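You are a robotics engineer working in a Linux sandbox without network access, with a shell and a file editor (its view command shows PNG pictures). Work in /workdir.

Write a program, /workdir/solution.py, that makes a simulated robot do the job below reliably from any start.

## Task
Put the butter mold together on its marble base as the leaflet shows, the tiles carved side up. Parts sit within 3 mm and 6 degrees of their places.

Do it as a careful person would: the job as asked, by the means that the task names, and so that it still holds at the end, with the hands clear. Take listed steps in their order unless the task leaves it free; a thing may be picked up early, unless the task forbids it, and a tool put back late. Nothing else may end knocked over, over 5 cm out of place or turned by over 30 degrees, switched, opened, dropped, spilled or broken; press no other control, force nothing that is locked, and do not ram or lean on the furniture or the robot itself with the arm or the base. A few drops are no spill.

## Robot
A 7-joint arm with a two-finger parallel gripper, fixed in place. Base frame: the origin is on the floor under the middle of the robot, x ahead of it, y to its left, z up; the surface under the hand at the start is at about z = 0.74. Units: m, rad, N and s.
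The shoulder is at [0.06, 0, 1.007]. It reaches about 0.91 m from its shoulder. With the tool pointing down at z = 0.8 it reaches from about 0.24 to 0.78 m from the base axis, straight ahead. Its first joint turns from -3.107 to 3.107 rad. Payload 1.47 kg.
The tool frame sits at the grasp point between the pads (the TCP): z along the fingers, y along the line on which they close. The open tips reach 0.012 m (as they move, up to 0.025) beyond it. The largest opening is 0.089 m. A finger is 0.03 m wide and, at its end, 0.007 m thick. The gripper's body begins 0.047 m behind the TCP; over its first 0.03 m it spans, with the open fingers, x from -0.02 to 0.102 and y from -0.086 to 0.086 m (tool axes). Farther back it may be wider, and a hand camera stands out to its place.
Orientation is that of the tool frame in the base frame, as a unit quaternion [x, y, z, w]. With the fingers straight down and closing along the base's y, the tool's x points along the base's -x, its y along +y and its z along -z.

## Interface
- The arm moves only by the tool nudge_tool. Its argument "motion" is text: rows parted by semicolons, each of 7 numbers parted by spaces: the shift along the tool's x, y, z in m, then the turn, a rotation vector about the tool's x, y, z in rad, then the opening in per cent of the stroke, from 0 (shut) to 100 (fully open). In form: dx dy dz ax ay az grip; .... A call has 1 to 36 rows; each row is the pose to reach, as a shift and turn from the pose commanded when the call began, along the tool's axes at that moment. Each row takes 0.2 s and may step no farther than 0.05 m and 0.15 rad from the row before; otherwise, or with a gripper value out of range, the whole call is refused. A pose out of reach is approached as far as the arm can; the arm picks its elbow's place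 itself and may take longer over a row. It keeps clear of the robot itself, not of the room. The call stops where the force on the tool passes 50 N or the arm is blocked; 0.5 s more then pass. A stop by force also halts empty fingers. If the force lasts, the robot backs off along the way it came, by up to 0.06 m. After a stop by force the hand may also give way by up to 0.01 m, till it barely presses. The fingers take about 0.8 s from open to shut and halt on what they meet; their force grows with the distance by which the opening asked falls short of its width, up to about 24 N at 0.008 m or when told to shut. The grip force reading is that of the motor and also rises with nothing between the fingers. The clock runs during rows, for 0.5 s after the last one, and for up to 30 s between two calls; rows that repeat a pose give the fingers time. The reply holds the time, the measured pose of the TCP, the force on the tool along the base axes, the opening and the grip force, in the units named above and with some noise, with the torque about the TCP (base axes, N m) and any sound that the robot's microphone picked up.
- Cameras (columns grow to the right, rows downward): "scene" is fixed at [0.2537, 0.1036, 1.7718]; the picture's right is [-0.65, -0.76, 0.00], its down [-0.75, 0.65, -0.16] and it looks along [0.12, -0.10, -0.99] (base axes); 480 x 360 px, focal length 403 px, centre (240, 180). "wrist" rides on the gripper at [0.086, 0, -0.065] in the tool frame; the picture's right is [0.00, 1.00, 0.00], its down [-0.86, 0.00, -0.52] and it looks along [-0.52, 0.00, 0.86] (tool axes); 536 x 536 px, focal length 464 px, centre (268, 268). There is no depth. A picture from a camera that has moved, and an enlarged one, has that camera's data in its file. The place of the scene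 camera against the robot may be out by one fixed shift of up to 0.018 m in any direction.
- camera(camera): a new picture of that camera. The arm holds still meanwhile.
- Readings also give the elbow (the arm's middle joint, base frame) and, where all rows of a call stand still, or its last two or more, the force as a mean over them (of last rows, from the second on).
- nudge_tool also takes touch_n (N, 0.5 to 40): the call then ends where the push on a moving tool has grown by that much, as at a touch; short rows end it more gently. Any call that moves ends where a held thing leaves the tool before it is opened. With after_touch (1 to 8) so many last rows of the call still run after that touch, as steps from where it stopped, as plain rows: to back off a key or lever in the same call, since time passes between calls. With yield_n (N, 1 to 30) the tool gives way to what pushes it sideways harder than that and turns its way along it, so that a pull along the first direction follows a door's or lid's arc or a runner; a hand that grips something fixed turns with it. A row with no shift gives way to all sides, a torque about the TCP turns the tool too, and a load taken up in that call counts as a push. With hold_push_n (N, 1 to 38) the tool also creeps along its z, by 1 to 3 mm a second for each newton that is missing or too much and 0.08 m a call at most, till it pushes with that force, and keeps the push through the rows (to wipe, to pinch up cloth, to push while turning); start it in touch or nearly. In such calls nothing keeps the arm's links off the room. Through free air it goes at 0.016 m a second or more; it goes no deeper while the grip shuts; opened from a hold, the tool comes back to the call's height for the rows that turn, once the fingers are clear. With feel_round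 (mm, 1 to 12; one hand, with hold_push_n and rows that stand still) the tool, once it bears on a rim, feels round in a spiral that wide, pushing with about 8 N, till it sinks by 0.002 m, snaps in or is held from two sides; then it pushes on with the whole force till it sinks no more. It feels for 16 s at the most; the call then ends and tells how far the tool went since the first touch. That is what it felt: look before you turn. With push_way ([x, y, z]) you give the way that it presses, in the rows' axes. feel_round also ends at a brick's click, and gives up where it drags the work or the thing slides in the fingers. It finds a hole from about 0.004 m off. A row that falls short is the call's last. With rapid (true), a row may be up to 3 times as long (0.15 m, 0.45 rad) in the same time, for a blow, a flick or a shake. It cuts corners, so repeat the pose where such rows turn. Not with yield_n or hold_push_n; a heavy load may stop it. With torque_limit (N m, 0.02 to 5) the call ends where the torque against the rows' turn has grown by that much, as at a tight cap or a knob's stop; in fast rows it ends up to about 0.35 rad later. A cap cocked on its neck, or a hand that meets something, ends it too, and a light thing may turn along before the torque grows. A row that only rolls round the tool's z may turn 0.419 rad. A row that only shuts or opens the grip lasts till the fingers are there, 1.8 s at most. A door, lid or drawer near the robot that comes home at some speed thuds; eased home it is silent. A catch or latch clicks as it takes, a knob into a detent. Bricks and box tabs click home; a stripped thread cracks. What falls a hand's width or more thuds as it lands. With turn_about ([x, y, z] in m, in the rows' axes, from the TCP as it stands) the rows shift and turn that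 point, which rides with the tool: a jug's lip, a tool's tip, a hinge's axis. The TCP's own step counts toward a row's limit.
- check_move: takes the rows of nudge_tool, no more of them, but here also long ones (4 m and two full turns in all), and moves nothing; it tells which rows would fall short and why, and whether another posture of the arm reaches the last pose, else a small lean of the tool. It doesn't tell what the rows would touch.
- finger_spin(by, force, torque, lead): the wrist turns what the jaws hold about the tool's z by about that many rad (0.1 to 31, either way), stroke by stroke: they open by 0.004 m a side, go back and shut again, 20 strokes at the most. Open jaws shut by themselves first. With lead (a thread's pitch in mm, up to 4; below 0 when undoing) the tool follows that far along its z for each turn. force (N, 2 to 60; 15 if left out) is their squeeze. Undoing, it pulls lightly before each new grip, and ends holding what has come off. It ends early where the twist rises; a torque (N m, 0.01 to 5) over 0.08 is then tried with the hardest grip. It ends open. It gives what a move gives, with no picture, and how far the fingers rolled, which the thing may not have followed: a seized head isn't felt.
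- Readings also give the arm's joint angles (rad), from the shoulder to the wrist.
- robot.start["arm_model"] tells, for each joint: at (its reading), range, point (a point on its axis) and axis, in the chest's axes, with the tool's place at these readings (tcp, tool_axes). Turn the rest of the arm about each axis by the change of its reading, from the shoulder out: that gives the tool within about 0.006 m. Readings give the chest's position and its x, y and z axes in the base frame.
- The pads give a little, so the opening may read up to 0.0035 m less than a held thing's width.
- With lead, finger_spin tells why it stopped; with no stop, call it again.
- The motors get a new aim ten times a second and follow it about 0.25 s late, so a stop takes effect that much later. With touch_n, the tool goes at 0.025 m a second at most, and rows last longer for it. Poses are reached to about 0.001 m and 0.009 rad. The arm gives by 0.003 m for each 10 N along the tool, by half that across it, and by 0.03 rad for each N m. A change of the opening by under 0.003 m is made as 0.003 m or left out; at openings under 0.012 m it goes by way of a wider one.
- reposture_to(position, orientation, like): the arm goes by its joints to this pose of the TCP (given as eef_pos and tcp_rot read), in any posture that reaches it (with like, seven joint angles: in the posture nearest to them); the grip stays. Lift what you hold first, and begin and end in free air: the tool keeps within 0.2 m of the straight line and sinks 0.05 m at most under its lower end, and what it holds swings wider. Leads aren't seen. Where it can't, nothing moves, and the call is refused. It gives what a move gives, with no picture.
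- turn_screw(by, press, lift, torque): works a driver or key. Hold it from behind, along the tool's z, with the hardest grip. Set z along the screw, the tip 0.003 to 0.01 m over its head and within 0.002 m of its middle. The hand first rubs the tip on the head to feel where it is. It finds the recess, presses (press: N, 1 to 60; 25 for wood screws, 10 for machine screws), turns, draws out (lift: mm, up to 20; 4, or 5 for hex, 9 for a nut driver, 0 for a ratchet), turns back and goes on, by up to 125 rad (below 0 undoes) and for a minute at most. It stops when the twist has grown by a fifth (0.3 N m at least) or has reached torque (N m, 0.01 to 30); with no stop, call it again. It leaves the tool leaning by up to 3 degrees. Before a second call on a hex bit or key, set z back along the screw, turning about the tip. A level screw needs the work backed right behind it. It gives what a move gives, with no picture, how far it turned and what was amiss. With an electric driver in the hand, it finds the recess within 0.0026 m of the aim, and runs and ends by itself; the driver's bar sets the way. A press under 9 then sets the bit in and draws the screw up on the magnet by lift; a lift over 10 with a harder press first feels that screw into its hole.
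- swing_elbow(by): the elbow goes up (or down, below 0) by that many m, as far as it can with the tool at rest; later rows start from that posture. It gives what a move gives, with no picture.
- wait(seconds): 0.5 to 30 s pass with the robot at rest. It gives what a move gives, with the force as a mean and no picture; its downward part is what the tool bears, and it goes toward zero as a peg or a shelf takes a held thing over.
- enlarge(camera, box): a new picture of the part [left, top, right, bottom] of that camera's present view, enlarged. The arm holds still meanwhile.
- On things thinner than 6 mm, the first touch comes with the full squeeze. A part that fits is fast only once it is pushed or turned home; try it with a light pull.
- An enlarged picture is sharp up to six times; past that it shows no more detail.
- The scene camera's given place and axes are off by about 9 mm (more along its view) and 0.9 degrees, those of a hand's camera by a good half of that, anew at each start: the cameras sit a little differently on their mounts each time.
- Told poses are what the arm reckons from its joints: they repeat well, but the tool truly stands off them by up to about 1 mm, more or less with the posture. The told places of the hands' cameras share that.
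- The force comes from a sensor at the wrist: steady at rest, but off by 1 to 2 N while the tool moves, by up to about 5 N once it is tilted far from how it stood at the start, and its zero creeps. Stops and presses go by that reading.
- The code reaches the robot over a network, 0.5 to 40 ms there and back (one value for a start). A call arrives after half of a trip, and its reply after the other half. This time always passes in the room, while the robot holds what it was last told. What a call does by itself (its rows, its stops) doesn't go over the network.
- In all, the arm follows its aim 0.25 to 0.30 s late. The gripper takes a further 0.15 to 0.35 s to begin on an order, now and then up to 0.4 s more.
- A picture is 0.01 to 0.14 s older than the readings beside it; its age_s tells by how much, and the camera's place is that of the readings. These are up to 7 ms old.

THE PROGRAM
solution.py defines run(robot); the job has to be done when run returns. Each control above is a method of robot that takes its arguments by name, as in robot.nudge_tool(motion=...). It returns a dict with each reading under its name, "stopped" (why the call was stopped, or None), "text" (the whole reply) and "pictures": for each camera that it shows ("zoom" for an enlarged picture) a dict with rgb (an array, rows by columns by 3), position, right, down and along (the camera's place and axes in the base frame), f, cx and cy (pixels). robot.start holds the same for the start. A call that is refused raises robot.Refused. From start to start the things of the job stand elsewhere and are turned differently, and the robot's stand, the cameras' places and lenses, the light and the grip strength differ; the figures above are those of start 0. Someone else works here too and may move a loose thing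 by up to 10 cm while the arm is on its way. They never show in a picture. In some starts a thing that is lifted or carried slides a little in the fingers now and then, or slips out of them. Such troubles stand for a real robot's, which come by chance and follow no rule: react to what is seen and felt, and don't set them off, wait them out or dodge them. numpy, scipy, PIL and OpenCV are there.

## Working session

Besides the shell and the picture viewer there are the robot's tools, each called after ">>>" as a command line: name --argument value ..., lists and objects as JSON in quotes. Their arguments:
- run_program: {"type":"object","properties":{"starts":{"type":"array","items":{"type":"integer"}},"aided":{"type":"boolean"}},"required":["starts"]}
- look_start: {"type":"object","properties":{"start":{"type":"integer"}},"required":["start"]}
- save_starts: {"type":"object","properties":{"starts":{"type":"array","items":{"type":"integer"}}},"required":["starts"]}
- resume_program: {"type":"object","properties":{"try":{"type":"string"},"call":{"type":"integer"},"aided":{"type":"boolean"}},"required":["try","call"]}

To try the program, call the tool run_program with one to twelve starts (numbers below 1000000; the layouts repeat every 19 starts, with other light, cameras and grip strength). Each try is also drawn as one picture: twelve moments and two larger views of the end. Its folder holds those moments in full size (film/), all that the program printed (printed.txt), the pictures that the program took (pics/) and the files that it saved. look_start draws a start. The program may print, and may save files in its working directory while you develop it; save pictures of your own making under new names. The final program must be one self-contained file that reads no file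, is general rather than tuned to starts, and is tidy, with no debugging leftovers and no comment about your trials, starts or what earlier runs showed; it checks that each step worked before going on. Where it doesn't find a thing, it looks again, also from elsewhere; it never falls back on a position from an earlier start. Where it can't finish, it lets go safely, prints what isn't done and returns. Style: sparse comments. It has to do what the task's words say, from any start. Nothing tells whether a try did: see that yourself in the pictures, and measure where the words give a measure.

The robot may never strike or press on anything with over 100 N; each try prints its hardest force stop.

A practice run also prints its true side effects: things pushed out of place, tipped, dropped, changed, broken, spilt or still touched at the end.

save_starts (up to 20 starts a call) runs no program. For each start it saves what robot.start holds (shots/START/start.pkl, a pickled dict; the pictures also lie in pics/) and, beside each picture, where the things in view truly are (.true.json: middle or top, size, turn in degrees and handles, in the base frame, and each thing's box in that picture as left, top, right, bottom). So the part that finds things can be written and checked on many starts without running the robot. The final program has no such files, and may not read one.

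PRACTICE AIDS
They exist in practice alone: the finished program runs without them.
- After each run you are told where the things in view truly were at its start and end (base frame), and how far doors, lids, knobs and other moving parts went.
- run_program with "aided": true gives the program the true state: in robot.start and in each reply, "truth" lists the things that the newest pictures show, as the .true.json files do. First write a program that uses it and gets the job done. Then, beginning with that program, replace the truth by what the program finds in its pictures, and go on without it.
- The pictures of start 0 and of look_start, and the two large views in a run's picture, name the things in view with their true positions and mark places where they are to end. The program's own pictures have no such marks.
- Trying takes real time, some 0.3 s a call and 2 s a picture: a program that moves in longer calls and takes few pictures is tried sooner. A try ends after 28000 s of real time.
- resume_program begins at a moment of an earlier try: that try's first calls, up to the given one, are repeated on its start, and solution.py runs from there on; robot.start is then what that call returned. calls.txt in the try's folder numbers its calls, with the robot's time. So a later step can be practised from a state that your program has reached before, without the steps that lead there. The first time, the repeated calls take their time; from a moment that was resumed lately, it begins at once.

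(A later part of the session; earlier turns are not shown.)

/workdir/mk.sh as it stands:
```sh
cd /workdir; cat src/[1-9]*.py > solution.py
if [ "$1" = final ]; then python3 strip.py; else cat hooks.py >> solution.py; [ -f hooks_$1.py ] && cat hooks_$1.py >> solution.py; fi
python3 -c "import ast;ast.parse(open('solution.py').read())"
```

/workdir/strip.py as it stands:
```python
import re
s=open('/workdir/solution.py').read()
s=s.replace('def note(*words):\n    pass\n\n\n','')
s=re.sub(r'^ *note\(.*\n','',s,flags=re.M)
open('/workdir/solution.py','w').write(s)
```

>>> run_program --starts '[207,213,214]'

```text
start 207: the program ran to its end; ended at 786 s after 361 calls; force stops 0; side effects: none; picture: runs/043_start207/film.png
truly, at the start (base frame, m): marble mold base middle [0.333, 0.489, 0.758], turned -48.0 degrees; carved tile middle [0.274, 0.764, 0.748], turned 169.0 degrees; carved tile middle [0.267, 0.403, 0.748], turned 120.0 degrees; carved tile middle [0.371, 0.641, 0.748], turned 140.0 degrees; grooved side middle [0.134, 0.751, 0.764], turned -34.0 degrees; grooved side middle [0.101, 0.519, 0.764], turned 108.0 degrees; end board middle [0.475, 0.318, 0.769], turned -40.0 degrees; end board middle [0.506, 0.292, 0.769], turned -40.0 degrees; thin divider middle [0.536, 0.267, 0.769], turned -40.0 degrees; thin divider middle [0.567, 0.241, 0.769], turned -40.0 degrees; pinned clamp middle [0.453, 0.581, 0.755], turned -128.0 degrees; pinned clamp middle [0.554, 0.455, 0.755], turned 35.0 degrees; triple presser middle [0.375, 0.223, 0.769], turned 76.0 degrees
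truly, at the end (base frame, m): marble mold base middle [0.333, 0.489, 0.758], turned -48.0 degrees; grooved side middle [0.353, 0.507, 0.786], turned -48.0 degrees; grooved side middle [0.312, 0.47, 0.786], turned 132.0 degrees; end board middle [0.285, 0.543, 0.786], turned -48.0 degrees; end board middle [0.382, 0.435, 0.786], turned -48.0 degrees; thin divider middle [0.349, 0.472, 0.786], turned -48.0 degrees; thin divider middle [0.318, 0.506, 0.786], turned -48.0 degrees; pinned clamp middle [0.273, 0.555, 0.807], turned 132.0 degrees; pinned clamp middle [0.393, 0.423, 0.807], turned -48.0 degrees; triple presser middle [0.334, 0.49, 0.804], turned 132.0 degrees; leaflet middle [0.555, 0.716, 0.873], turned -47.0 degrees

start 213: the program ran to its end; ended at 714 s after 326 calls; force stops 0; side effects: none; picture: runs/043_start213/film.png
truly, at the start (base frame, m): marble mold base middle [0.373, -0.017, 0.758], turned -85.0 degrees; carved tile middle [0.235, 0.102, 0.748], turned -53.0 degrees; carved tile middle [0.267, 0.005, 0.748], turned -91.0 degrees; carved tile middle [0.538, 0.099, 0.748], turned 107.0 degrees; grooved side middle [0.548, 0.335, 0.764], turned 37.0 degrees; grooved side middle [0.33, 0.24, 0.764], turned -175.0 degrees; end board middle [0.45, -0.18, 0.769], turned -90.0 degrees; end board middle [0.45, -0.22, 0.769], turned -90.0 degrees; thin divider middle [0.45, -0.26, 0.769], turned -90.0 degrees; thin divider middle [0.45, -0.3, 0.769], turned -90.0 degrees; pinned clamp middle [0.548, -0.082, 0.755], turned 9.0 degrees; pinned clamp middle [0.549, -0.392, 0.755], turned -162.0 degrees; triple presser middle [0.323, -0.289, 0.769], turned 139.0 degrees; slotted holder middle [0.45, -0.28, 0.748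], turned -90.0 degrees
truly, at the end (base frame, m): marble mold base middle [0.373, -0.017, 0.758], turned -85.0 degrees; grooved side middle [0.401, -0.014, 0.786], turned -85.0 degrees; grooved side middle [0.346, -0.019, 0.786], turned 95.0 degrees; end board middle [0.367, 0.056, 0.786], turned -85.0 degrees; end board middle [0.38, -0.089, 0.786], turned -85.0 degrees; thin divider middle [0.372, 0.007, 0.786], turned -85.0 degrees; thin divider middle [0.376, -0.04, 0.786], turned -85.0 degrees; pinned clamp middle [0.366, 0.072, 0.807], turned -85.0 degrees; pinned clamp middle [0.381, -0.105, 0.807], turned 95.0 degrees; triple presser middle [0.374, -0.017, 0.804], turned 95.0 degrees; leaflet middle [0.745, -0.072, 0.873], turned -98.0 degrees; slotted holder middle [0.449, -0.284, 0.748], turned -90.0 degrees

start 214: the program ran to its end; ended at 665 s after 307 calls; force stops 0; side effects: none; picture: runs/043_start214/film.png
truly, at the start (base frame, m): marble mold base middle [0.501, 0.106, 0.758], turned -19.0 degrees; carved tile middle [0.312, 0.194, 0.748], turned 3.0 degrees; carved tile middle [0.663, 0.286, 0.748], turned 33.0 degrees; carved tile middle [0.543, 0.282, 0.748], turned 150.0 degrees; grooved side middle [0.467, 0.399, 0.764], turned -74.0 degrees; grooved side middle [0.35, 0.397, 0.764], turned -88.0 degrees; end board middle [0.513, -0.057, 0.769], turned -88.0 degrees; end board middle [0.515, -0.097, 0.769], turned -88.0 degrees; thin divider middle [0.516, -0.137, 0.769], turned -88.0 degrees; thin divider middle [0.517, -0.177, 0.769], turned -88.0 degrees; pinned clamp middle [0.619, -0.154, 0.755], turned -121.0 degrees; pinned clamp middle [0.44, -0.069, 0.755], turned -6.0 degrees; triple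 presser middle [0.33, -0.047, 0.769], turned -177.0 degrees; slotted holder middle [0.517, -0.157, 0.748], turned -88.0 degrees; leaflet middle [0.784, 0.015, 0.873], turned -90.0 degrees
truly, at the end (base frame, m): marble mold base middle [0.501, 0.106, 0.758], turned -19.0 degrees; grooved side middle [0.51, 0.133, 0.786], turned -19.0 degrees; grooved side middle [0.492, 0.08, 0.786], turned 161.0 degrees; end board middle [0.432, 0.13, 0.786], turned -19.0 degrees; end board middle [0.569, 0.083, 0.786], turned 161.0 degrees; thin divider middle [0.523, 0.099, 0.786], turned 161.0 degrees; thin divider middle [0.479, 0.114, 0.786], turned 161.0 degrees; pinned clamp middle [0.585, 0.078, 0.807], turned -19.0 degrees; pinned clamp middle [0.417, 0.135, 0.807], turned -19.0 degrees; triple presser middle [0.501, 0.106, 0.804], turned 161.0 degrees; leaflet middle [0.784, 0.015, 0.873], turned -90.0 degrees; slotted holder middle [0.517, -0.162, 0.748], turned -89.0 degrees
truly, parts that move: red mailer right inner wall turns from 90 (shut) to 0 (open) degrees: 0 at the start, 0 to 0 on the way, 0 at the end
```

```bash
cd /workdir && for s in 207 213 214; do echo == $s; grep -n "LEANED\|straight\|found end\|found div\|hunt\|felt\|SLID\|stopped\|holder" runs/043_start$s/notes.txt | cut -c1-150; done; python3 - <<'E'
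from PIL import Image
import glob
ims=[]
for s in (207,213,214):
    f=sorted(glob.glob(f'/workdir/runs/043_start{s}/film/*.png'))
    ims+= [Image.open(f[0]).convert('RGB'),Image.open(f[-2]).convert('RGB'),Image.open(f[-1]).convert('RGB')]
w,h=ims[0].size
o=Image.new('RGB',(3*w,3*h))
for i,im in enumerate(ims): o.paste(im.resize((w,h)),((i%3)*w,(i//3)*h))
o.save('/workdir/v/a.png'); print(o.size)
E
```

```text
== 207
5:[15]   found end [505.7 292.9 769.5] up [ 0. -0.  1.] 0.94
6:[15]   found end [474.9 318.5 769.5] up [ 0. -0.  1.] 0.93
7:[15]   found divider [535.8 267.7 769.8] up [0. 0. 1.] 0.93
8:[15]   found divider [566.8 241.9 769.5] up [0. 0. 1.] 0.86
17:[15]   found end [505.7 292.9 769.4] up [ 0. -0.  1.] 0.94
18:[15]   found end [474.9 318.5 769.4] up [ 0. -0.  1.] 0.93
19:[15]   found divider [535.8 267.6 769.8] up [0. 0. 1.] 0.91
20:[15]   found divider [567.3 241.7 769.2] up [-0. -0.  1.] 0.84
41:[25]   felt 0 [-2.2 -4.4  6. ] 
43:[25]   felt 1 [-2.3 -3.2  3.7] 
51:[28]   hunt tile 0 [0.3 0.8 0.7]
66:[40]   felt 0 [-2.  -3.7  5.3] 
68:[40]   felt 1 [-1.8 -3.6  3.7] 
78:[45]   felt 0 [-0.2 -3.7  4.2] 
88:[51]   felt 0 [-2.1 -4.7  5.2] 
95:[54]   LEANED 2 -1
97:[54]   hunt end 0 [0.5 0.3 0.8]
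98:[58]   found end [506.3 292.6 769.4] up [ 0. -0.  1.] 0.98
112:[66]   LEANED 3 1
114:[66]   hunt end 0 [0.5 0.3 0.8]
115:[70]   found end [476.9 317.5 769.6] up [0.  0.1 1. ] 0.98
119:[72]   straightened 0.13225632259420528 [ 0.2 -0.5  0. ] [8. 2. 0.]
128:[77]   LEANED 1 -1
130:[77]   hunt divider 0 [0.5 0.3 0.8]
131:[81]   found divider [534.8 269.2 769.3] up [-0.  -0.1  1. ] 0.91
135:[83]   LEANED 0 1
137:[83]   hunt divider 0 [0.6 0.2 0.8]
139:[87]   found divider [569.4 240.4 769.4] up [-0.   0.1  1. ] 0.92
143:[89]   straightened -0.14425896530961557 [ 0.1 -0.6  0. ] [9. 1. 0.]
151:[94]   straightened 0.13293729928353795 [ 0.3 -0.7  0.4] [10.  4.  0.]
152:[94]   stopped: stopped in row 5: the held thing left the tool; the commanded pose is now the measured one [-0.1 -0.5 -0.3] 0.0
154:[94]   hunt divider 0 [0.6 0.2 0.8]
156:[98]   found divider [568.  242.3 769.5] up [-0.  0.  1.] 0.96
172:[108]   felt 0 [-0.7 -3.1  3.9] 
== 213
10:[15]   found end [ 450.4 -218.7  770.5] up [0. 0. 1.] 0.89
11:[15]   found end [ 450.7 -178.9  769.4] up [ 0. -0.  1.] 0.88
12:[15]   found divider [ 450.6 -298.6  770.4] up [0. 0. 1.] 0.82
13:[15]   found divider [ 450.3 -258.1  771. ] up [0. 0. 1.] 0.79
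22:[15]   found end [ 450.5 -218.7  770.4] up [ 0. -0.  1.] 0.95
23:[15]   found end [ 450.6 -179.   769.6] up [ 0. -0.  1.] 0.91
24:[15]   found divider [ 450.6 -298.7  770.5] up [ 0. -0.  1.] 0.87
25:[15]   found divider [ 450.5 -258.2  770.7] up [0. 0. 1.] 0.81
55:[31]   hunt tile 0 [0.2 0.1 0.7]
73:[44]   felt 0 [-3.5 -0.6  3.9] 
87:[52]   LEANED 2 -1
89:[52]   hunt end 0 [ 0.5 -0.2  0.8]
90:[56]   found end [ 451.2 -219.1  770.2] up [ 0. -0.  1.] 0.98
96:[59]   SLID
105:[64]   LEANED 3 -1
107:[64]   hunt end 0 [ 0.4 -0.2  0.8]
108:[68]   found end [ 450.9 -179.2  770.4] up [0. 0. 1.] 0.98
116:[73]   felt 0 [-0.2  0.3  0.4] 
122:[76]   LEANED 0 -1
124:[76]   hunt divider 0 [ 0.5 -0.3  0.8]
126:[80]   found divider [ 450.4 -296.1  770.3] up [ 0.  -0.1  1. ] 0.95
130:[82]   LEANED 1 1
132:[82]   hunt divider 0 [ 0.5 -0.3  0.8]
133:[86]   found divider [ 451.4 -261.2  770.2] up [0.  0.1 1. ] 0.96
137:[88]   straightened 0.13297892013199294 [0.  0.2 0.7] [-3.  3.  0.]
147:[94]   straightened -0.13714478727480064 [0.2 0.2 0.8] [-3.  5.  0.]
149:[95]   SLID
161:[102]   felt 0 [-2.3  0.5  6.4] 
== 214
8:[15]   found end [511.9 -58.2 769.4] up [-0.  0.  1.] 0.92
9:[15]   found end [513.1 -97.9 769.8] up [0. 0. 1.] 0.81
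10:[15]   found divider [ 514.9 -138.3  768.8] up [ 0. -0.  1.] 0.85
11:[15]   found divider [ 516.  -178.1  769. ] up [-0. -0.  1.] 0.72
20:[15]   found end [511.9 -58.2 769.3] up [ 0. -0.  1.] 0.96
21:[15]   found end [513.3 -98.4 769.4] up [-0. -0.  1.] 0.92
22:[15]   found divider [ 514.8 -138.3  769.3] up [ 0. -0.  1.] 0.92
23:[15]   found divider [ 516.  -178.1  769.5] up [-0. -0.  1.] 0.9
53:[30]   felt 0 [-1.3 -2.1  5.1] 
74:[43]   LEANED 2 -1
76:[43]   hunt end 0 [ 0.5 -0.1  0.8]
77:[47]   found end [513.5 -99.2 769.3] up [-0. -0.  1.] 0.95
89:[55]   LEANED 3 -1
91:[55]   hunt end 0 [ 0.5 -0.   0.8]
93:[59]   found end [513.4 -61.7 769. ] up [ 0. -0.  1.] 1.0
101:[64]   felt 0 [ 0.  -0.3 -0.6] 
107:[67]   LEANED 1 1
109:[67]   hunt divider 0 [ 0.5 -0.2  0.8]
110:[71]   found divider [ 516.  -143.8  769. ] up [-0.   0.1  1. ] 0.92
114:[73]   LEANED 0 -1
116:[73]   hunt divider 0 [ 0.5 -0.2  0.8]
117:[77]   found divider [ 515.8 -178.9  769.1] up [-0.  -0.1  1. ] 0.92
121:[79]   straightened 0.13365057936312255 [0.  0.  0.5] [ 1. -1. -1.]
131:[85]   straightened -0.14186756423739763 [ 0.3 -0.4  0.3] [ 8.  3. -1.]
(1920, 1200)
```

View /workdir/v/a.png

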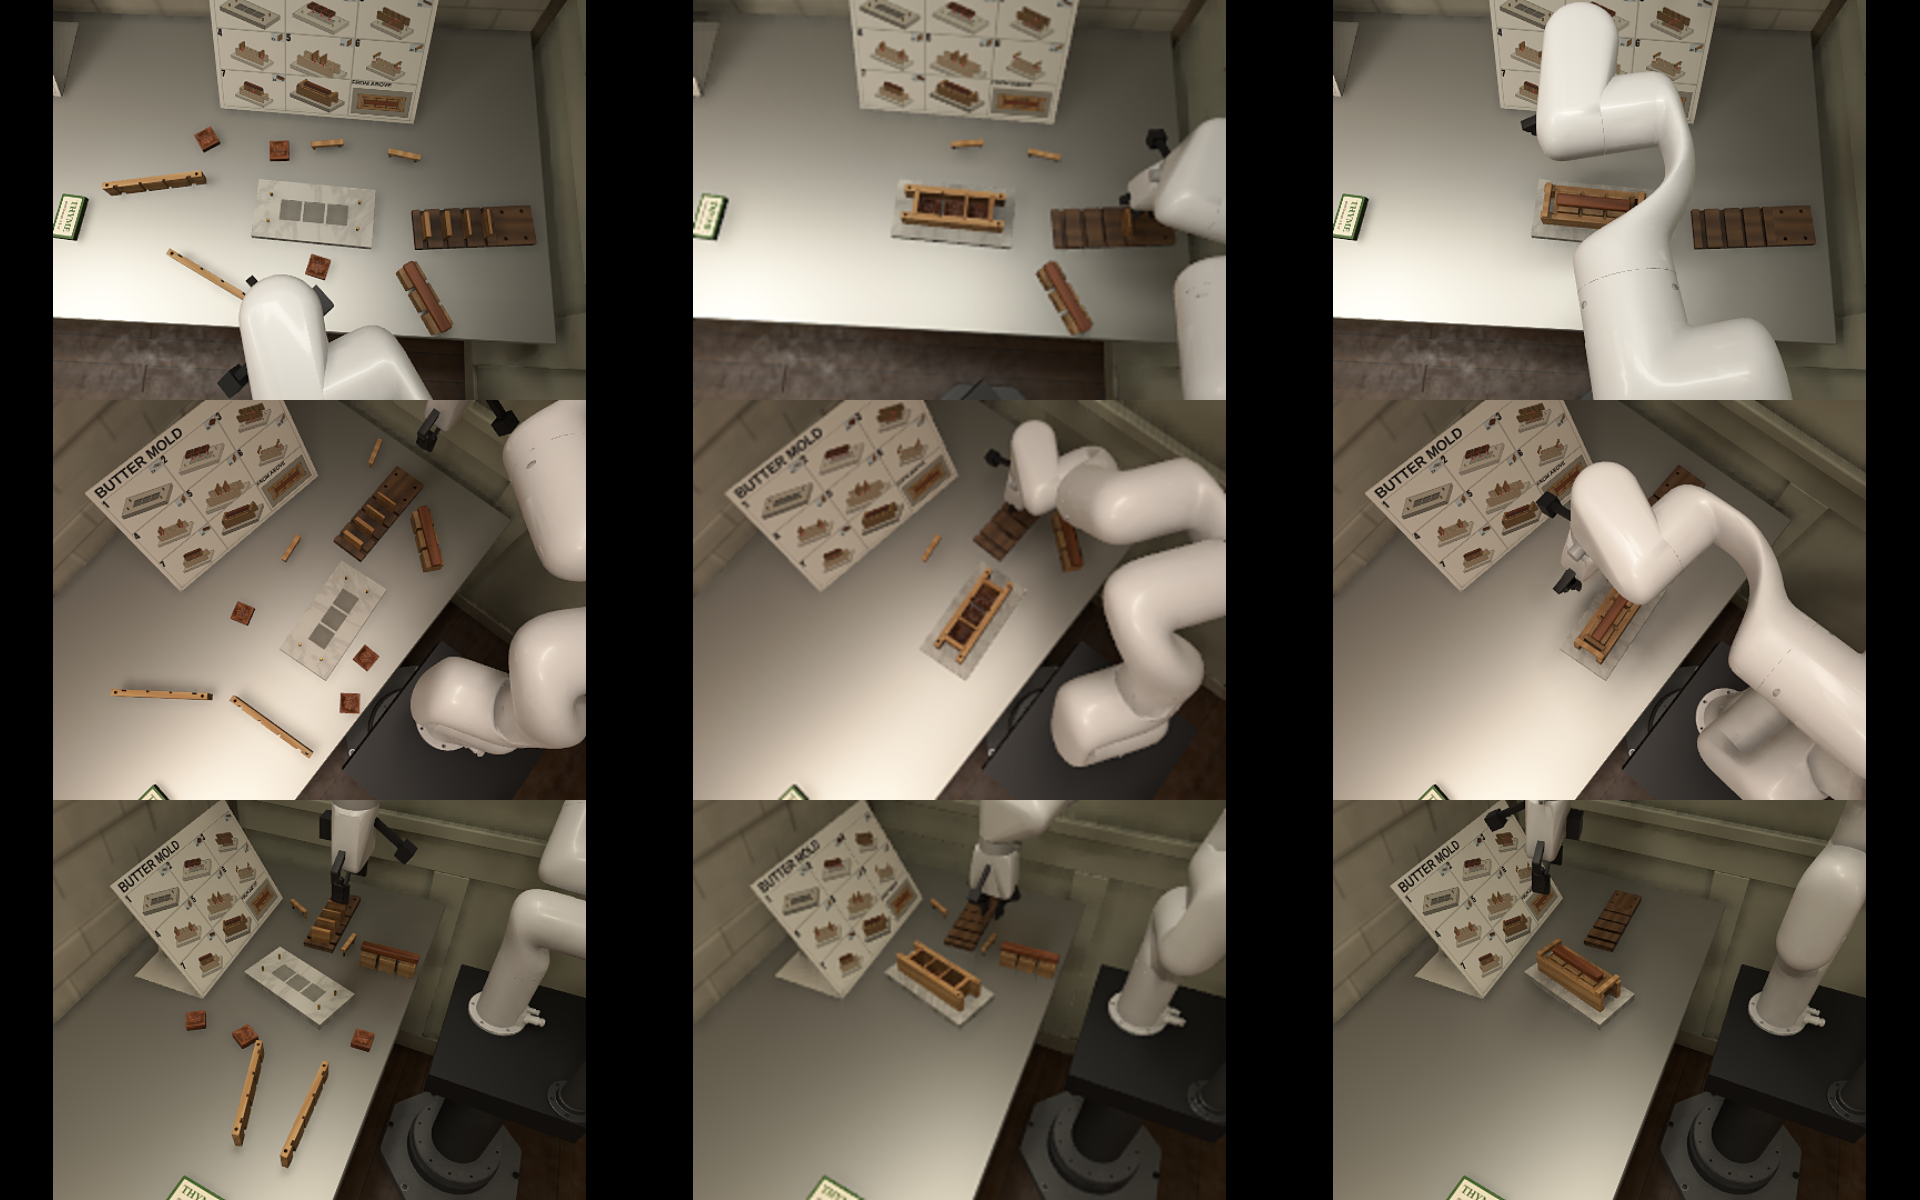

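```bash
cd /workdir && sh mk.sh final && python3 lint.py; awk 'length>120' solution.py; grep -n "note\b" solution.py; grep -n "def straighten" -A8 solution.py; rm -rf src_v11; cp -r src src_v11; cp solution.py final_v11.py; md5sum solution.py
```

```text
unused __lt__
attrs set()
undefined k top
undefined axis top
undefined i top
1839:    def straighten(self, part):
1840-        """Sets a board that leans in its slot upright; drawn out aslant, it would take the holder along."""
1841-        if part.kind in BOARDS and self.holder and in_slot(part, self.holder) and 0.03 < abs(part.T[2, 1]) < 0.3:
1842-            foot, turn = pose(part.centre - 0.018 * Z), at_rest(part, 0)[:3, :3] @ part.T[:3, :3].T
1843-            target = foot @ pose(R=turn) @ inv(foot) @ self.arm.aim
1844-            self.move(self.arm.between(self.arm.aim, target, 0.002) + [target])
1845-
1846-    # ---- placing
1847-
6cddd77e6e10d94a8f2d4e9998478aa0  solution.py
```

>>> run_program --starts '[172,173,174,175,176,177,178,179,180,181]'

```text
start 172: the program ran to its end; ended at 439 s after 233 calls; force stops 0; side effects: none; picture: runs/044_start172/film.png
truly, at the start (base frame, m): marble mold base middle [0.327, 0.444, 0.758], turned -55.0 degrees; carved tile middle [0.186, 0.396, 0.748], turned -129.0 degrees; carved tile middle [0.169, 0.634, 0.748], turned 51.0 degrees; carved tile middle [0.261, 0.681, 0.748], turned 175.0 degrees; grooved side middle [0.446, 0.536, 0.764], turned -54.0 degrees; grooved side middle [0.046, 0.674, 0.764], turned 63.0 degrees; end board middle [0.49, 0.346, 0.769], turned -41.0 degrees; end board middle [0.52, 0.32, 0.769], turned -41.0 degrees; thin divider middle [0.551, 0.293, 0.769], turned -41.0 degrees; thin divider middle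 [0.581, 0.267, 0.769], turned -41.0 degrees; pinned clamp middle [0.69, 0.339, 0.755], turned 40.0 degrees; pinned clamp middle [0.265, 0.313, 0.755], turned -170.0 degrees; triple presser middle [0.553, 0.087, 0.769], turned -101.0 degrees; slotted holder middle [0.566, 0.28, 0.748], turned -41.0 degrees; leaflet middle [0.694, 0.561, 0.873], turned -43.0 degrees
truly, at the end (base frame, m): marble mold base middle [0.327, 0.444, 0.758], turned -55.0 degrees; grooved side middle [0.35, 0.46, 0.786], turned -55.0 degrees; grooved side middle [0.305, 0.428, 0.786], turned 125.0 degrees; end board middle [0.286, 0.504, 0.786], turned -55.0 degrees; end board middle [0.369, 0.385, 0.786], turned -55.0 degrees; thin divider middle [0.314, 0.463, 0.786], turned -55.0 degrees; thin divider middle [0.341, 0.425, 0.786], turned -55.0 degrees; pinned clamp middle [0.379, 0.372, 0.807], turned 125.0 degrees; pinned clamp middle [0.276, 0.517, 0.807], turned 125.0 degrees; triple presser middle [0.328, 0.444, 0.804], turned -55.0 degrees; leaflet middle [0.694, 0.561, 0.873], turned -43.0 degrees; slotted holder middle [0.564, 0.281, 0.748], turned -41.0 degrees
truly, parts that move: red mailer right inner wall turns from 90 (shut) to 0 (open) degrees: 0 at the start, 0 to 0 on the way, 0 at the end

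start 173: the program ran to its end; ended at 519 s after 251 calls; force stops 0; side effects: none; picture: runs/044_start173/film.png
truly, at the start (base frame, m): marble mold base middle [0.354, 0.524, 0.758], turned -139.0 degrees; carved tile middle [0.56, 0.407, 0.748], turned -129.0 degrees; carved tile middle [0.128, 0.467, 0.748], turned -35.0 degrees; carved tile middle [0.202, 0.56, 0.748], turned 161.0 degrees; grooved side middle [0.249, 0.342, 0.764], turned 117.0 degrees; grooved side middle [0.159, 0.732, 0.764], turned -87.0 degrees; end board middle [0.493, 0.32, 0.769], turned -38.0 degrees; end board middle [0.525, 0.296, 0.769], turned -38.0 degrees; thin divider middle [0.556, 0.271, 0.769], turned -38.0 degrees; thin divider middle [0.588, 0.247, 0.769], turned -38.0 degrees; pinned clamp middle [0.709, 0.301, 0.755], turned 74.0 degrees; pinned clamp middle [0.638, 0.132, 0.755], turned 69.0 degrees; triple presser middle [0.518, 0.116, 0.769], turned -18.0 degrees
truly, at the end (base frame, m): marble mold base middle [0.354, 0.524, 0.758], turned -139.0 degrees; grooved side middle [0.336, 0.546, 0.786], turned 41.0 degrees; grooved side middle [0.373, 0.504, 0.786], turned -139.0 degrees; end board middle [0.3, 0.477, 0.786], turned 41.0 degrees; end board middle [0.409, 0.573, 0.786], turned 41.0 degrees; thin divider middle [0.337, 0.51, 0.786], turned 41.0 degrees; thin divider middle [0.372, 0.541, 0.786], turned 41.0 degrees; pinned clamp middle [0.422, 0.583, 0.807], turned 41.0 degrees; pinned clamp middle [0.288, 0.467, 0.807], turned 41.0 degrees; triple presser middle [0.355, 0.525, 0.804], turned 41.0 degrees; leaflet middle [0.513, 0.713, 0.873], turned -46.0 degrees
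truly, parts that move: red mailer right inner wall turns from 90 (shut) to 0 (open) degrees: 0 at the start, 0 to 0 on the way, 0 at the end; red mailer right wall top turns from 90 (shut) to 0 (open) degrees: 0 at the start, 0 to 0 on the way, 0 at the end

start 174: the program ran to its end; ended at 518 s after 238 calls; force stops 0; side effects: none; picture: runs/044_start174/film.png
truly, at the start (base frame, m): marble mold base middle [0.368, 0.403, 0.758], turned -41.0 degrees; carved tile middle [0.464, 0.48, 0.748], turned 73.0 degrees; carved tile middle [0.323, 0.68, 0.748], turned 53.0 degrees; carved tile middle [0.167, 0.385, 0.748], turned -56.0 degrees; grooved side middle [0.197, 0.608, 0.764], turned 70.0 degrees; grooved side middle [0.164, 0.458, 0.764], turned 138.0 degrees; end board middle [0.537, 0.268, 0.769], turned -48.0 degrees; end board middle [0.564, 0.238, 0.769], turned -48.0 degrees; thin divider middle [0.591, 0.209, 0.769], turned -48.0 degrees; thin divider middle [0.617, 0.179, 0.769], turned -48.0 degrees; pinned clamp middle [0.471, 0.077, 0.755], turned -138.0 degrees; pinned clamp middle [0.516, 0.147, 0.755], turned -106.0 degrees; triple presser middle [0.354, 0.239, 0.769], turned 138.0 degrees; slotted holder middle [0.604, 0.194, 0.748], turned -48.0 degrees
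truly, at the end (base frame, m): marble mold base middle [0.368, 0.403, 0.758], turned -41.0 degrees; grooved side middle [0.386, 0.424, 0.786], turned -41.0 degrees; grooved side middle [0.35, 0.382, 0.786], turned 139.0 degrees; end board middle [0.313, 0.451, 0.786], turned -41.0 degrees; end board middle [0.423, 0.356, 0.786], turned -41.0 degrees; thin divider middle [0.386, 0.388, 0.786], turned -41.0 degrees; thin divider middle [0.35, 0.419, 0.786], turned -41.0 degrees; pinned clamp middle [0.301, 0.461, 0.807], turned 139.0 degrees; pinned clamp middle [0.435, 0.344, 0.807], turned -41.0 degrees; triple presser middle [0.368, 0.403, 0.804], turned 139.0 degrees; leaflet middle [0.683, 0.521, 0.873], turned -40.0 degrees; slotted holder middle [0.604, 0.194, 0.748], turned -48.0 degrees

start 175: the program ran to its end; ended at 481 s after 251 calls; force stops 0; side effects: none; picture: runs/044_start175/film.png
truly, at the start (base frame, m): marble mold base middle [0.373, -0.017, 0.758], turned -85.0 degrees; carved tile middle [0.235, 0.102, 0.748], turned -53.0 degrees; carved tile middle [0.267, 0.005, 0.748], turned -91.0 degrees; carved tile middle [0.538, 0.099, 0.748], turned 107.0 degrees; grooved side middle [0.548, 0.335, 0.764], turned 37.0 degrees; grooved side middle [0.33, 0.24, 0.764], turned -175.0 degrees; end board middle [0.449, -0.18, 0.769], turned -90.0 degrees; end board middle [0.449, -0.22, 0.769], turned -90.0 degrees; thin divider middle [0.449, -0.26, 0.769], turned -90.0 degrees; thin divider middle [0.449, -0.3, 0.769], turned -90.0 degrees; pinned clamp middle [0.548, -0.082, 0.755], turned 9.0 degrees; pinned clamp middle [0.549, -0.392, 0.755], turned -162.0 degrees; triple presser middle [0.323, -0.289,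 0.769], turned 139.0 degrees; slotted holder middle [0.449, -0.28, 0.748], turned -90.0 degrees
truly, at the end (base frame, m): marble mold base middle [0.373, -0.017, 0.758], turned -85.0 degrees; grooved side middle [0.401, -0.014, 0.786], turned -85.0 degrees; grooved side middle [0.346, -0.019, 0.786], turned 95.0 degrees; end board middle [0.367, 0.055, 0.786], turned -85.0 degrees; end board middle [0.38, -0.089, 0.786], turned -85.0 degrees; thin divider middle [0.372, 0.007, 0.786], turned -85.0 degrees; thin divider middle [0.376, -0.04, 0.786], turned -85.0 degrees; pinned clamp middle [0.366, 0.072, 0.807], turned -85.0 degrees; pinned clamp middle [0.381, -0.106, 0.807], turned 95.0 degrees; triple presser middle [0.374, -0.018, 0.804], turned 95.0 degrees; leaflet middle [0.745, -0.072, 0.873], turned -98.0 degrees; slotted holder middle [0.45, -0.28, 0.748], turned -90.0 degrees
truly, parts that move: red mailer right inner wall turns from 90 (shut) to 0 (open) degrees: 0 at the start, 0 to 0 on the way, 0 at the end

start 176: the program ran to its end; ended at 474 s after 245 calls; force stops 0; side effects: none; picture: runs/044_start176/film.png
truly, at the start (base frame, m): marble mold base middle [0.501, 0.106, 0.758], turned -19.0 degrees; carved tile middle [0.312, 0.194, 0.748], turned 3.0 degrees; carved tile middle [0.663, 0.286, 0.748], turned 33.0 degrees; carved tile middle [0.543, 0.282, 0.748], turned 150.0 degrees; grooved side middle [0.467, 0.399, 0.764], turned -74.0 degrees; grooved side middle [0.35, 0.397, 0.764], turned -88.0 degrees; end board middle [0.513, -0.057, 0.769], turned -88.0 degrees; end board middle [0.515, -0.097, 0.769], turned -88.0 degrees; thin divider middle [0.516, -0.137, 0.769], turned -88.0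 degrees; thin divider middle [0.517, -0.177, 0.769], turned -88.0 degrees; pinned clamp middle [0.619, -0.154, 0.755], turned -121.0 degrees; pinned clamp middle [0.44, -0.069, 0.755], turned -6.0 degrees; triple presser middle [0.33, -0.047, 0.769], turned -177.0 degrees; slotted holder middle [0.517, -0.157, 0.748], turned -88.0 degrees; leaflet middle [0.784, 0.015, 0.873], turned -90.0 degrees
truly, at the end (base frame, m): marble mold base middle [0.501, 0.106, 0.758], turned -19.0 degrees; grooved side middle [0.51, 0.133, 0.786], turned -19.0 degrees; grooved side middle [0.492, 0.08, 0.786], turned 161.0 degrees; end board middle [0.432, 0.13, 0.786], turned -19.0 degrees; end board middle [0.57, 0.083, 0.786], turned 161.0 degrees; thin divider middle [0.524, 0.099, 0.786], turned 161.0 degrees; thin divider middle [0.479, 0.114, 0.786], turned -19.0 degrees; pinned clamp middle [0.585, 0.078, 0.807], turned -19.0 degrees; pinned clamp middle [0.417, 0.135, 0.807], turned -19.0 degrees; triple presser middle [0.502, 0.107, 0.804], turned 161.0 degrees; leaflet middle [0.784, 0.015, 0.873], turned -90.0 degrees; slotted holder middle [0.517, -0.157, 0.748], turned -88.0 degrees
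truly, parts that move: red mailer right inner wall turns from 90 (shut) to 0 (open) degrees: 0 at the start, 0 to 0 on the way, 0 at the end

start 177: the program ran to its end; ended at 510 s after 259 calls; force stops 0; side effects: none; picture: runs/044_start177/film.png
truly, at the start (base frame, m): marble mold base middle [0.432, -0.059, 0.758], turned -64.0 degrees; carved tile middle [0.625, 0.048, 0.748], turned 8.0 degrees; carved tile middle [0.537, 0.275, 0.748], turned 70.0 degrees; carved tile middle [0.559, 0.192, 0.748], turned -89.0 degrees; grooved side middle [0.41, 0.145, 0.764], turned -176.0 degrees; grooved side middle [0.375, 0.29, 0.764], turned 93.0 degrees; end board middle [0.538, -0.271, 0.769], turned -92.0 degrees; end board middle [0.537, -0.311, 0.769], turned -92.0 degrees; thin divider middle [0.535, -0.351, 0.769], turned -92.0 degrees; thin divider middle [0.534, -0.391, 0.769], turned -92.0 degrees; pinned clamp middle [0.348, -0.291, 0.755], turned 164.0 degrees; pinned clamp middle [0.59, -0.146, 0.755], turned 75.0 degrees; triple presser middle [0.36, -0.424, 0.769], turned 163.0 degrees; slotted holder middle [0.535, -0.371, 0.748], turned -92.0 degrees; leaflet middle [0.793, -0.017, 0.873], turned -84.0 degrees
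truly, at the end (base frame, m): marble mold base middle [0.432, -0.059, 0.758], turned -64.0 degrees; grooved side middle [0.407, -0.071, 0.786], turned 116.0 degrees; grooved side middle [0.457, -0.047, 0.786], turned -64.0 degrees; end board middle [0.464, -0.124, 0.786], turned -64.0 degrees; end board middle [0.4, 0.006, 0.786], turned -64.0 degrees; thin divider middle [0.442, -0.08, 0.786], turned -64.0 degrees; thin divider middle [0.422, -0.038, 0.786], turned -64.0 degrees; pinned clamp middle [0.393, 0.02, 0.807], turned 116.0 degrees; pinned clamp middle [0.471, -0.139, 0.807], turned 116.0 degrees; triple presser middle [0.432, -0.059, 0.804], turned 116.0 degrees; leaflet middle [0.793, -0.017, 0.873], turned -84.0 degrees; slotted holder middle [0.535, -0.372, 0.748], turned -92.0 degrees
truly, parts that move: red mailer right inner wall turns from 90 (shut) to 0 (open) degrees: 0 at the start, 0 to 0 on the way, 0 at the end; red mailer right wall top turns from 90 (shut) to 0 (open) degrees: 0 at the start, 0 to 0 on the way, 0 at the end

start 178: the program ran to its end; ended at 489 s after 249 calls; force stops 0; side effects: none; picture: runs/044_start178/film.png
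truly, at the start (base frame, m): marble mold base middle [0.488, 0.079, 0.758], turned 149.0 degrees; carved tile middle [0.48, 0.233, 0.748], turned 100.0 degrees; carved tile middle [0.573, 0.341, 0.748], turned 67.0 degrees; carved tile middle [0.644, 0.339, 0.748], turned -18.0 degrees; grooved side middle [0.365, 0.387, 0.764], turned -77.0 degrees; grooved side middle [0.292, 0.095, 0.764], turned -99.0 degrees; end board middle [0.593, -0.162, 0.769], turned -101.0 degrees; end board middle [0.585, -0.202, 0.769], turned -101.0 degrees; thin divider middle [0.577, -0.241, 0.769], turned -101.0 degrees; thin divider middle [0.569, -0.28, 0.769], turned -101.0 degrees; pinned clamp middle [0.33, -0.132, 0.755], turned 94.0 degrees; pinned clamp middle [0.38, -0.28, 0.755], turned 149.0 degrees; triple presser middle [0.458, -0.265, 0.769], turned 104.0 degrees; leaflet middle [0.77, -0.013, 0.873], turned -85.0 degrees; slotted holder middle [0.573, -0.26, 0.748], turned -101.0 degrees
truly, at the end (base frame, m): marble mold base middle [0.488, 0.079, 0.758], turned 149.0 degrees; grooved side middle [0.502, 0.103, 0.786], turned -31.0 degrees; grooved side middle [0.474, 0.055, 0.786], turned 149.0 degrees; end board middle [0.55, 0.041, 0.786], turned -31.0 degrees; end board middle [0.426, 0.116, 0.786], turned -31.0 degrees; thin divider middle [0.508, 0.067, 0.786], turned -31.0 degrees; thin divider middle [0.468, 0.091, 0.786], turned -31.0 degrees; pinned clamp middle [0.412, 0.125, 0.807], turned 149.0 degrees; pinned clamp middle [0.565, 0.033, 0.807], turned -31.0 degrees; triple presser middle [0.489, 0.079, 0.804], turned 149.0 degrees; leaflet middle [0.77, -0.013, 0.873], turned -85.0 degrees
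truly, parts that move: red mailer right inner wall turns from 90 (shut) to 0 (open) degrees: 0 at the start, 0 to 0 on the way, 0 at the end

start 179: the program ran to its end; ended at 505 s after 244 calls; force stops 0; side effects: none; picture: runs/044_start179/film.png
truly, at the start (base frame, m): marble mold base middle [0.47, -0.01, 0.758], turned -90.0 degrees; carved tile middle [0.576, 0.284, 0.748], turned -2.0 degrees; carved tile middle [0.583, 0.035, 0.748], turned -126.0 degrees; carved tile middle [0.596, -0.055, 0.748], turned -9.0 degrees; grooved side middle [0.431, 0.296, 0.764], turned 78.0 degrees; grooved side middle [0.338, 0.232, 0.764], turned -100.0 degrees; end board middle [0.484, -0.201, 0.769], turned -90.0 degrees; end board middle [0.484, -0.241, 0.769], turned -90.0 degrees; thin divider middle [0.484, -0.281, 0.769], turned -90.0 degrees; thin divider middle [0.484, -0.321, 0.769], turned -90.0 degrees; pinned clamp middle [0.331, -0.213, 0.755], turned 161.0 degrees; pinned clamp middle [0.598, -0.21, 0.755], turned -67.0 degrees; triple presser middle [0.337, -0.046, 0.769], turned 126.0 degrees; slotted holder middle [0.484, -0.301, 0.748], turned -90.0 degrees
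truly, at the end (base frame, m): marble mold base middle [0.47, -0.01, 0.758], turned -90.0 degrees; grooved side middle [0.497, -0.01, 0.786], turned -90.0 degrees; grooved side middle [0.442, -0.01, 0.786], turned 90.0 degrees; end board middle [0.47, 0.062, 0.786], turned -90.0 degrees; end board middle [0.47, -0.083, 0.786], turned -90.0 degrees; thin divider middle [0.47, 0.013, 0.786], turned -90.0 degrees; thin divider middle [0.47, -0.034, 0.786], turned -90.0 degrees; pinned clamp middle [0.47, 0.079, 0.807], turned 90.0 degrees; pinned clamp middle [0.469, -0.099, 0.807], turned -90.0 degrees; triple presser middle [0.47, -0.011, 0.804], turned 90.0 degrees; leaflet middle [0.752, 0.05, 0.873], turned -87.0 degrees; slotted holder middle [0.484, -0.301, 0.748], turned -90.0 degrees

start 180: the program ran to its end; ended at 480 s after 248 calls; force stops 0; side effects: none; picture: runs/044_start180/film.png
truly, at the start (base frame, m): marble mold base middle [0.478, 0.03, 0.758], turned -80.0 degrees; carved tile middle [0.228, 0.197, 0.748], turned 142.0 degrees; carved tile middle [0.541, 0.251, 0.748], turned 144.0 degrees; carved tile middle [0.327, 0.101, 0.748], turned -175.0 degrees; grooved side middle [0.375, 0.338, 0.764], turned 114.0 degrees; grooved side middle [0.284, 0.257, 0.764], turned 92.0 degrees; end board middle [0.488, -0.151, 0.769], turned -95.0 degrees; end board middle [0.485, -0.191, 0.769], turned -95.0 degrees; thin divider middle [0.481, -0.231, 0.769], turned -95.0 degrees; thin divider middle [0.477, -0.27, 0.769], turned -95.0 degrees; pinned clamp middle [0.55, -0.307, 0.755], turned -177.0 degrees; pinned clamp middle [0.268, -0.06, 0.755], turned -110.0 degrees; triple presser middle [0.362, -0.255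, 0.769], turned 78.0 degrees; slotted holder middle [0.479, -0.25, 0.748], turned -95.0 degrees
truly, at the end (base frame, m): marble mold base middle [0.478, 0.03, 0.758], turned -80.0 degrees; grooved side middle [0.505, 0.034, 0.786], turned -80.0 degrees; grooved side middle [0.451, 0.025, 0.786], turned 100.0 degrees; end board middle [0.49, -0.042, 0.786], turned -80.0 degrees; end board middle [0.466, 0.101, 0.786], turned -80.0 degrees; thin divider middle [0.482, 0.006, 0.786], turned -80.0 degrees; thin divider middle [0.474, 0.053, 0.786], turned -80.0 degrees; pinned clamp middle [0.493, -0.058, 0.807], turned 100.0 degrees; pinned clamp middle [0.463, 0.118, 0.807], turned -80.0 degrees; triple presser middle [0.479, 0.029, 0.804], turned 100.0 degrees; leaflet middle [0.726, 0.123, 0.873], turned -83.0 degrees; slotted holder middle [0.479, -0.25, 0.748], turned -95.0 degrees
truly, parts that move: red mailer right inner wall turns from 90 (shut) to 0 (open) degrees: 0 at the start, 0 to 0 on the way, 0 at the end

start 181: the program ran to its end; ended at 534 s after 249 calls; force stops 0; side effects: none; picture: runs/044_start181/film.png
truly, at the start (base frame, m): marble mold base middle [0.425, -0.045, 0.758], turned -93.0 degrees; carved tile middle [0.675, 0.092, 0.748], turned 131.0 degrees; carved tile middle [0.243, 0.15, 0.748], turned 50.0 degrees; carved tile middle [0.469, -0.221, 0.748], turned 25.0 degrees; grooved side middle [0.496, 0.205, 0.764], turned -113.0 degrees; grooved side middle [0.286, -0.187, 0.764], turned 96.0 degrees; end board middle [0.493, -0.321, 0.769], turned -112.0 degrees; end board middle [0.478, -0.358, 0.769], turned -112.0 degrees; thin divider middle [0.463, -0.395, 0.769], turned -112.0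 degrees; thin divider middle [0.448, -0.432, 0.769], turned -112.0 degrees; pinned clamp middle [0.405, -0.22, 0.755], turned 2.0 degrees; pinned clamp middle [0.526, -0.429, 0.755], turned 81.0 degrees; triple presser middle [0.288, -0.438, 0.769], turned 51.0 degrees; leaflet middle [0.709, -0.226, 0.873], turned -94.0 degrees; thyme box middle [0.399, 0.405, 0.749], turned 175.0 degrees
truly, at the end (base frame, m): marble mold base middle [0.425, -0.045, 0.758], turned -93.0 degrees; grooved side middle [0.453, -0.046, 0.786], turned -93.0 degrees; grooved side middle [0.398, -0.044, 0.786], turned 87.0 degrees; end board middle [0.429, 0.028, 0.786], turned -93.0 degrees; end board middle [0.421, -0.117, 0.786], turned -93.0 degrees; thin divider middle [0.427, -0.021, 0.786], turned -93.0 degrees; thin divider middle [0.424, -0.068, 0.786], turned -93.0 degrees; pinned clamp middle [0.42, -0.133, 0.807], turned -93.0 degrees; pinned clamp middle [0.43, 0.044, 0.807], turned 87.0 degrees; triple presser middle [0.426, -0.045, 0.804], turned 87.0 degrees; leaflet middle [0.709, -0.226, 0.873], turned -94.0 degrees
```

```bash
cd /workdir && cat /tmp/slips.py; for s in $(seq 172 181); do echo "$s printed: $(cat runs/044_start$s/printed.txt | wc -c) pics: $(ls runs/044_start$s/pics/*.png | wc -l)"; done; ls runs/044_start172/pics | tail -4; ls /tmp/*.py
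```

```text
exec(open('/workdir/dev.py').read())
run=sys.argv[1]; ims=[]
for s in map(int,sys.argv[2:]):
    fs=sorted(glob.glob('runs/%s_start%d/pics/*_wrist.png'%(run,s)))[1:]
    I=[np.asarray(Image.open(f).convert('RGB')) for f in fs]
    G=np.array([cv2.resize(i,(67,67),interpolation=cv2.INTER_AREA).mean(2) for i in I])
    fing=G[:14].max(0)<60
    fing=cv2.erode(fing.astype(np.uint8),np.ones((3,3),np.uint8))>0
    op=[(g[fing]<65).mean()>0.97 for g in G]
    i=0; out=[]
    while i<len(op):
        j=i
        while j<len(op) and op[j]: j+=1
        if j-i>=3 and i>10:
            out.append((i,j-i))
            for k in (i-2,i-1,i,j if j<len(I) else j-1):
                im=np.clip(cv2.resize(I[k],(200,200),interpolation=cv2.INTER_AREA)*1.15,0,255).astype(np.uint8)
                cv2.putText(im,'%d:%d%s'%(s,k,' n%d'%(j-i) if k==i else ''),(3,14),0,.5,(255,255,0),2); ims.append(im)
        i=max(j,i+1)
    print(s,len(I),out)
sheet(ims,8,'a.png')
172 printed: 0 pics: 88
173 printed: 0 pics: 92
174 printed: 0 pics: 92
175 printed: 0 pics: 91
176 printed: 0 pics: 88
177 printed: 0 pics: 97
178 printed: 0 pics: 87
179 printed: 0 pics: 92
180 printed: 0 pics: 90
181 printed: 0 pics: 96
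265_wrist.json
265_wrist.png
267_wrist.json
267_wrist.png
/tmp/a.py
/tmp/a1.py
/tmp/a2.py
/tmp/a3.py
/tmp/a4.py
/tmp/a5.py
/tmp/a6.py
/tmp/a7.py
/tmp/b1.py
/tmp/b2.py
/tmp/before.py
/tmp/c1.py
/tmp/c2.py
/tmp/c3.py
/tmp/c4.py
/tmp/c5.py
/tmp/c6.py
/tmp/cmp.py
/tmp/d1.py
/tmp/e.py
/tmp/e1.py
/tmp/e2.py
/tmp/e3.py
/tmp/e4.py
/tmp/e5.py
/tmp/e6.py
/tmp/e7.py
/tmp/e8.py
/tmp/ext.py
/tmp/f1.py
/tmp/f2.py
/tmp/f3.py
/tmp/f4.py
/tmp/h1.py
/tmp/h2.py
/tmp/l.py
/tmp/m1.py
/tmp/m2.py
/tmp/mid.py
/tmp/o.py
/tmp/p1.py
/tmp/p2.py
/tmp/p3.py
/tmp/p4.py
/tmp/p5.py
/tmp/pr.py
/tmp/pr2.py
/tmp/q.py
/tmp/s1.py
/tmp/s2.py
/tmp/s3.py
/tmp/slips.py
/tmp/t.py
/tmp/t1.py
/tmp/w.py
```

```bash
cd /workdir && python3 /tmp/slips.py 044 $(seq 172 181)
```

```text
172 86 [(82, 4)]
173 90 [(18, 4), (32, 3), (70, 3)]
174 90 [(69, 3), (80, 4)]
175 89 [(22, 3), (80, 3)]
176 86 [(70, 4)]
177 95 [(33, 3), (74, 3), (83, 3), (91, 4)]
178 85 [(21, 3)]
179 90 [(24, 3), (86, 4)]
180 88 [(70, 3), (84, 4)]
181 94 [(74, 4)]
```

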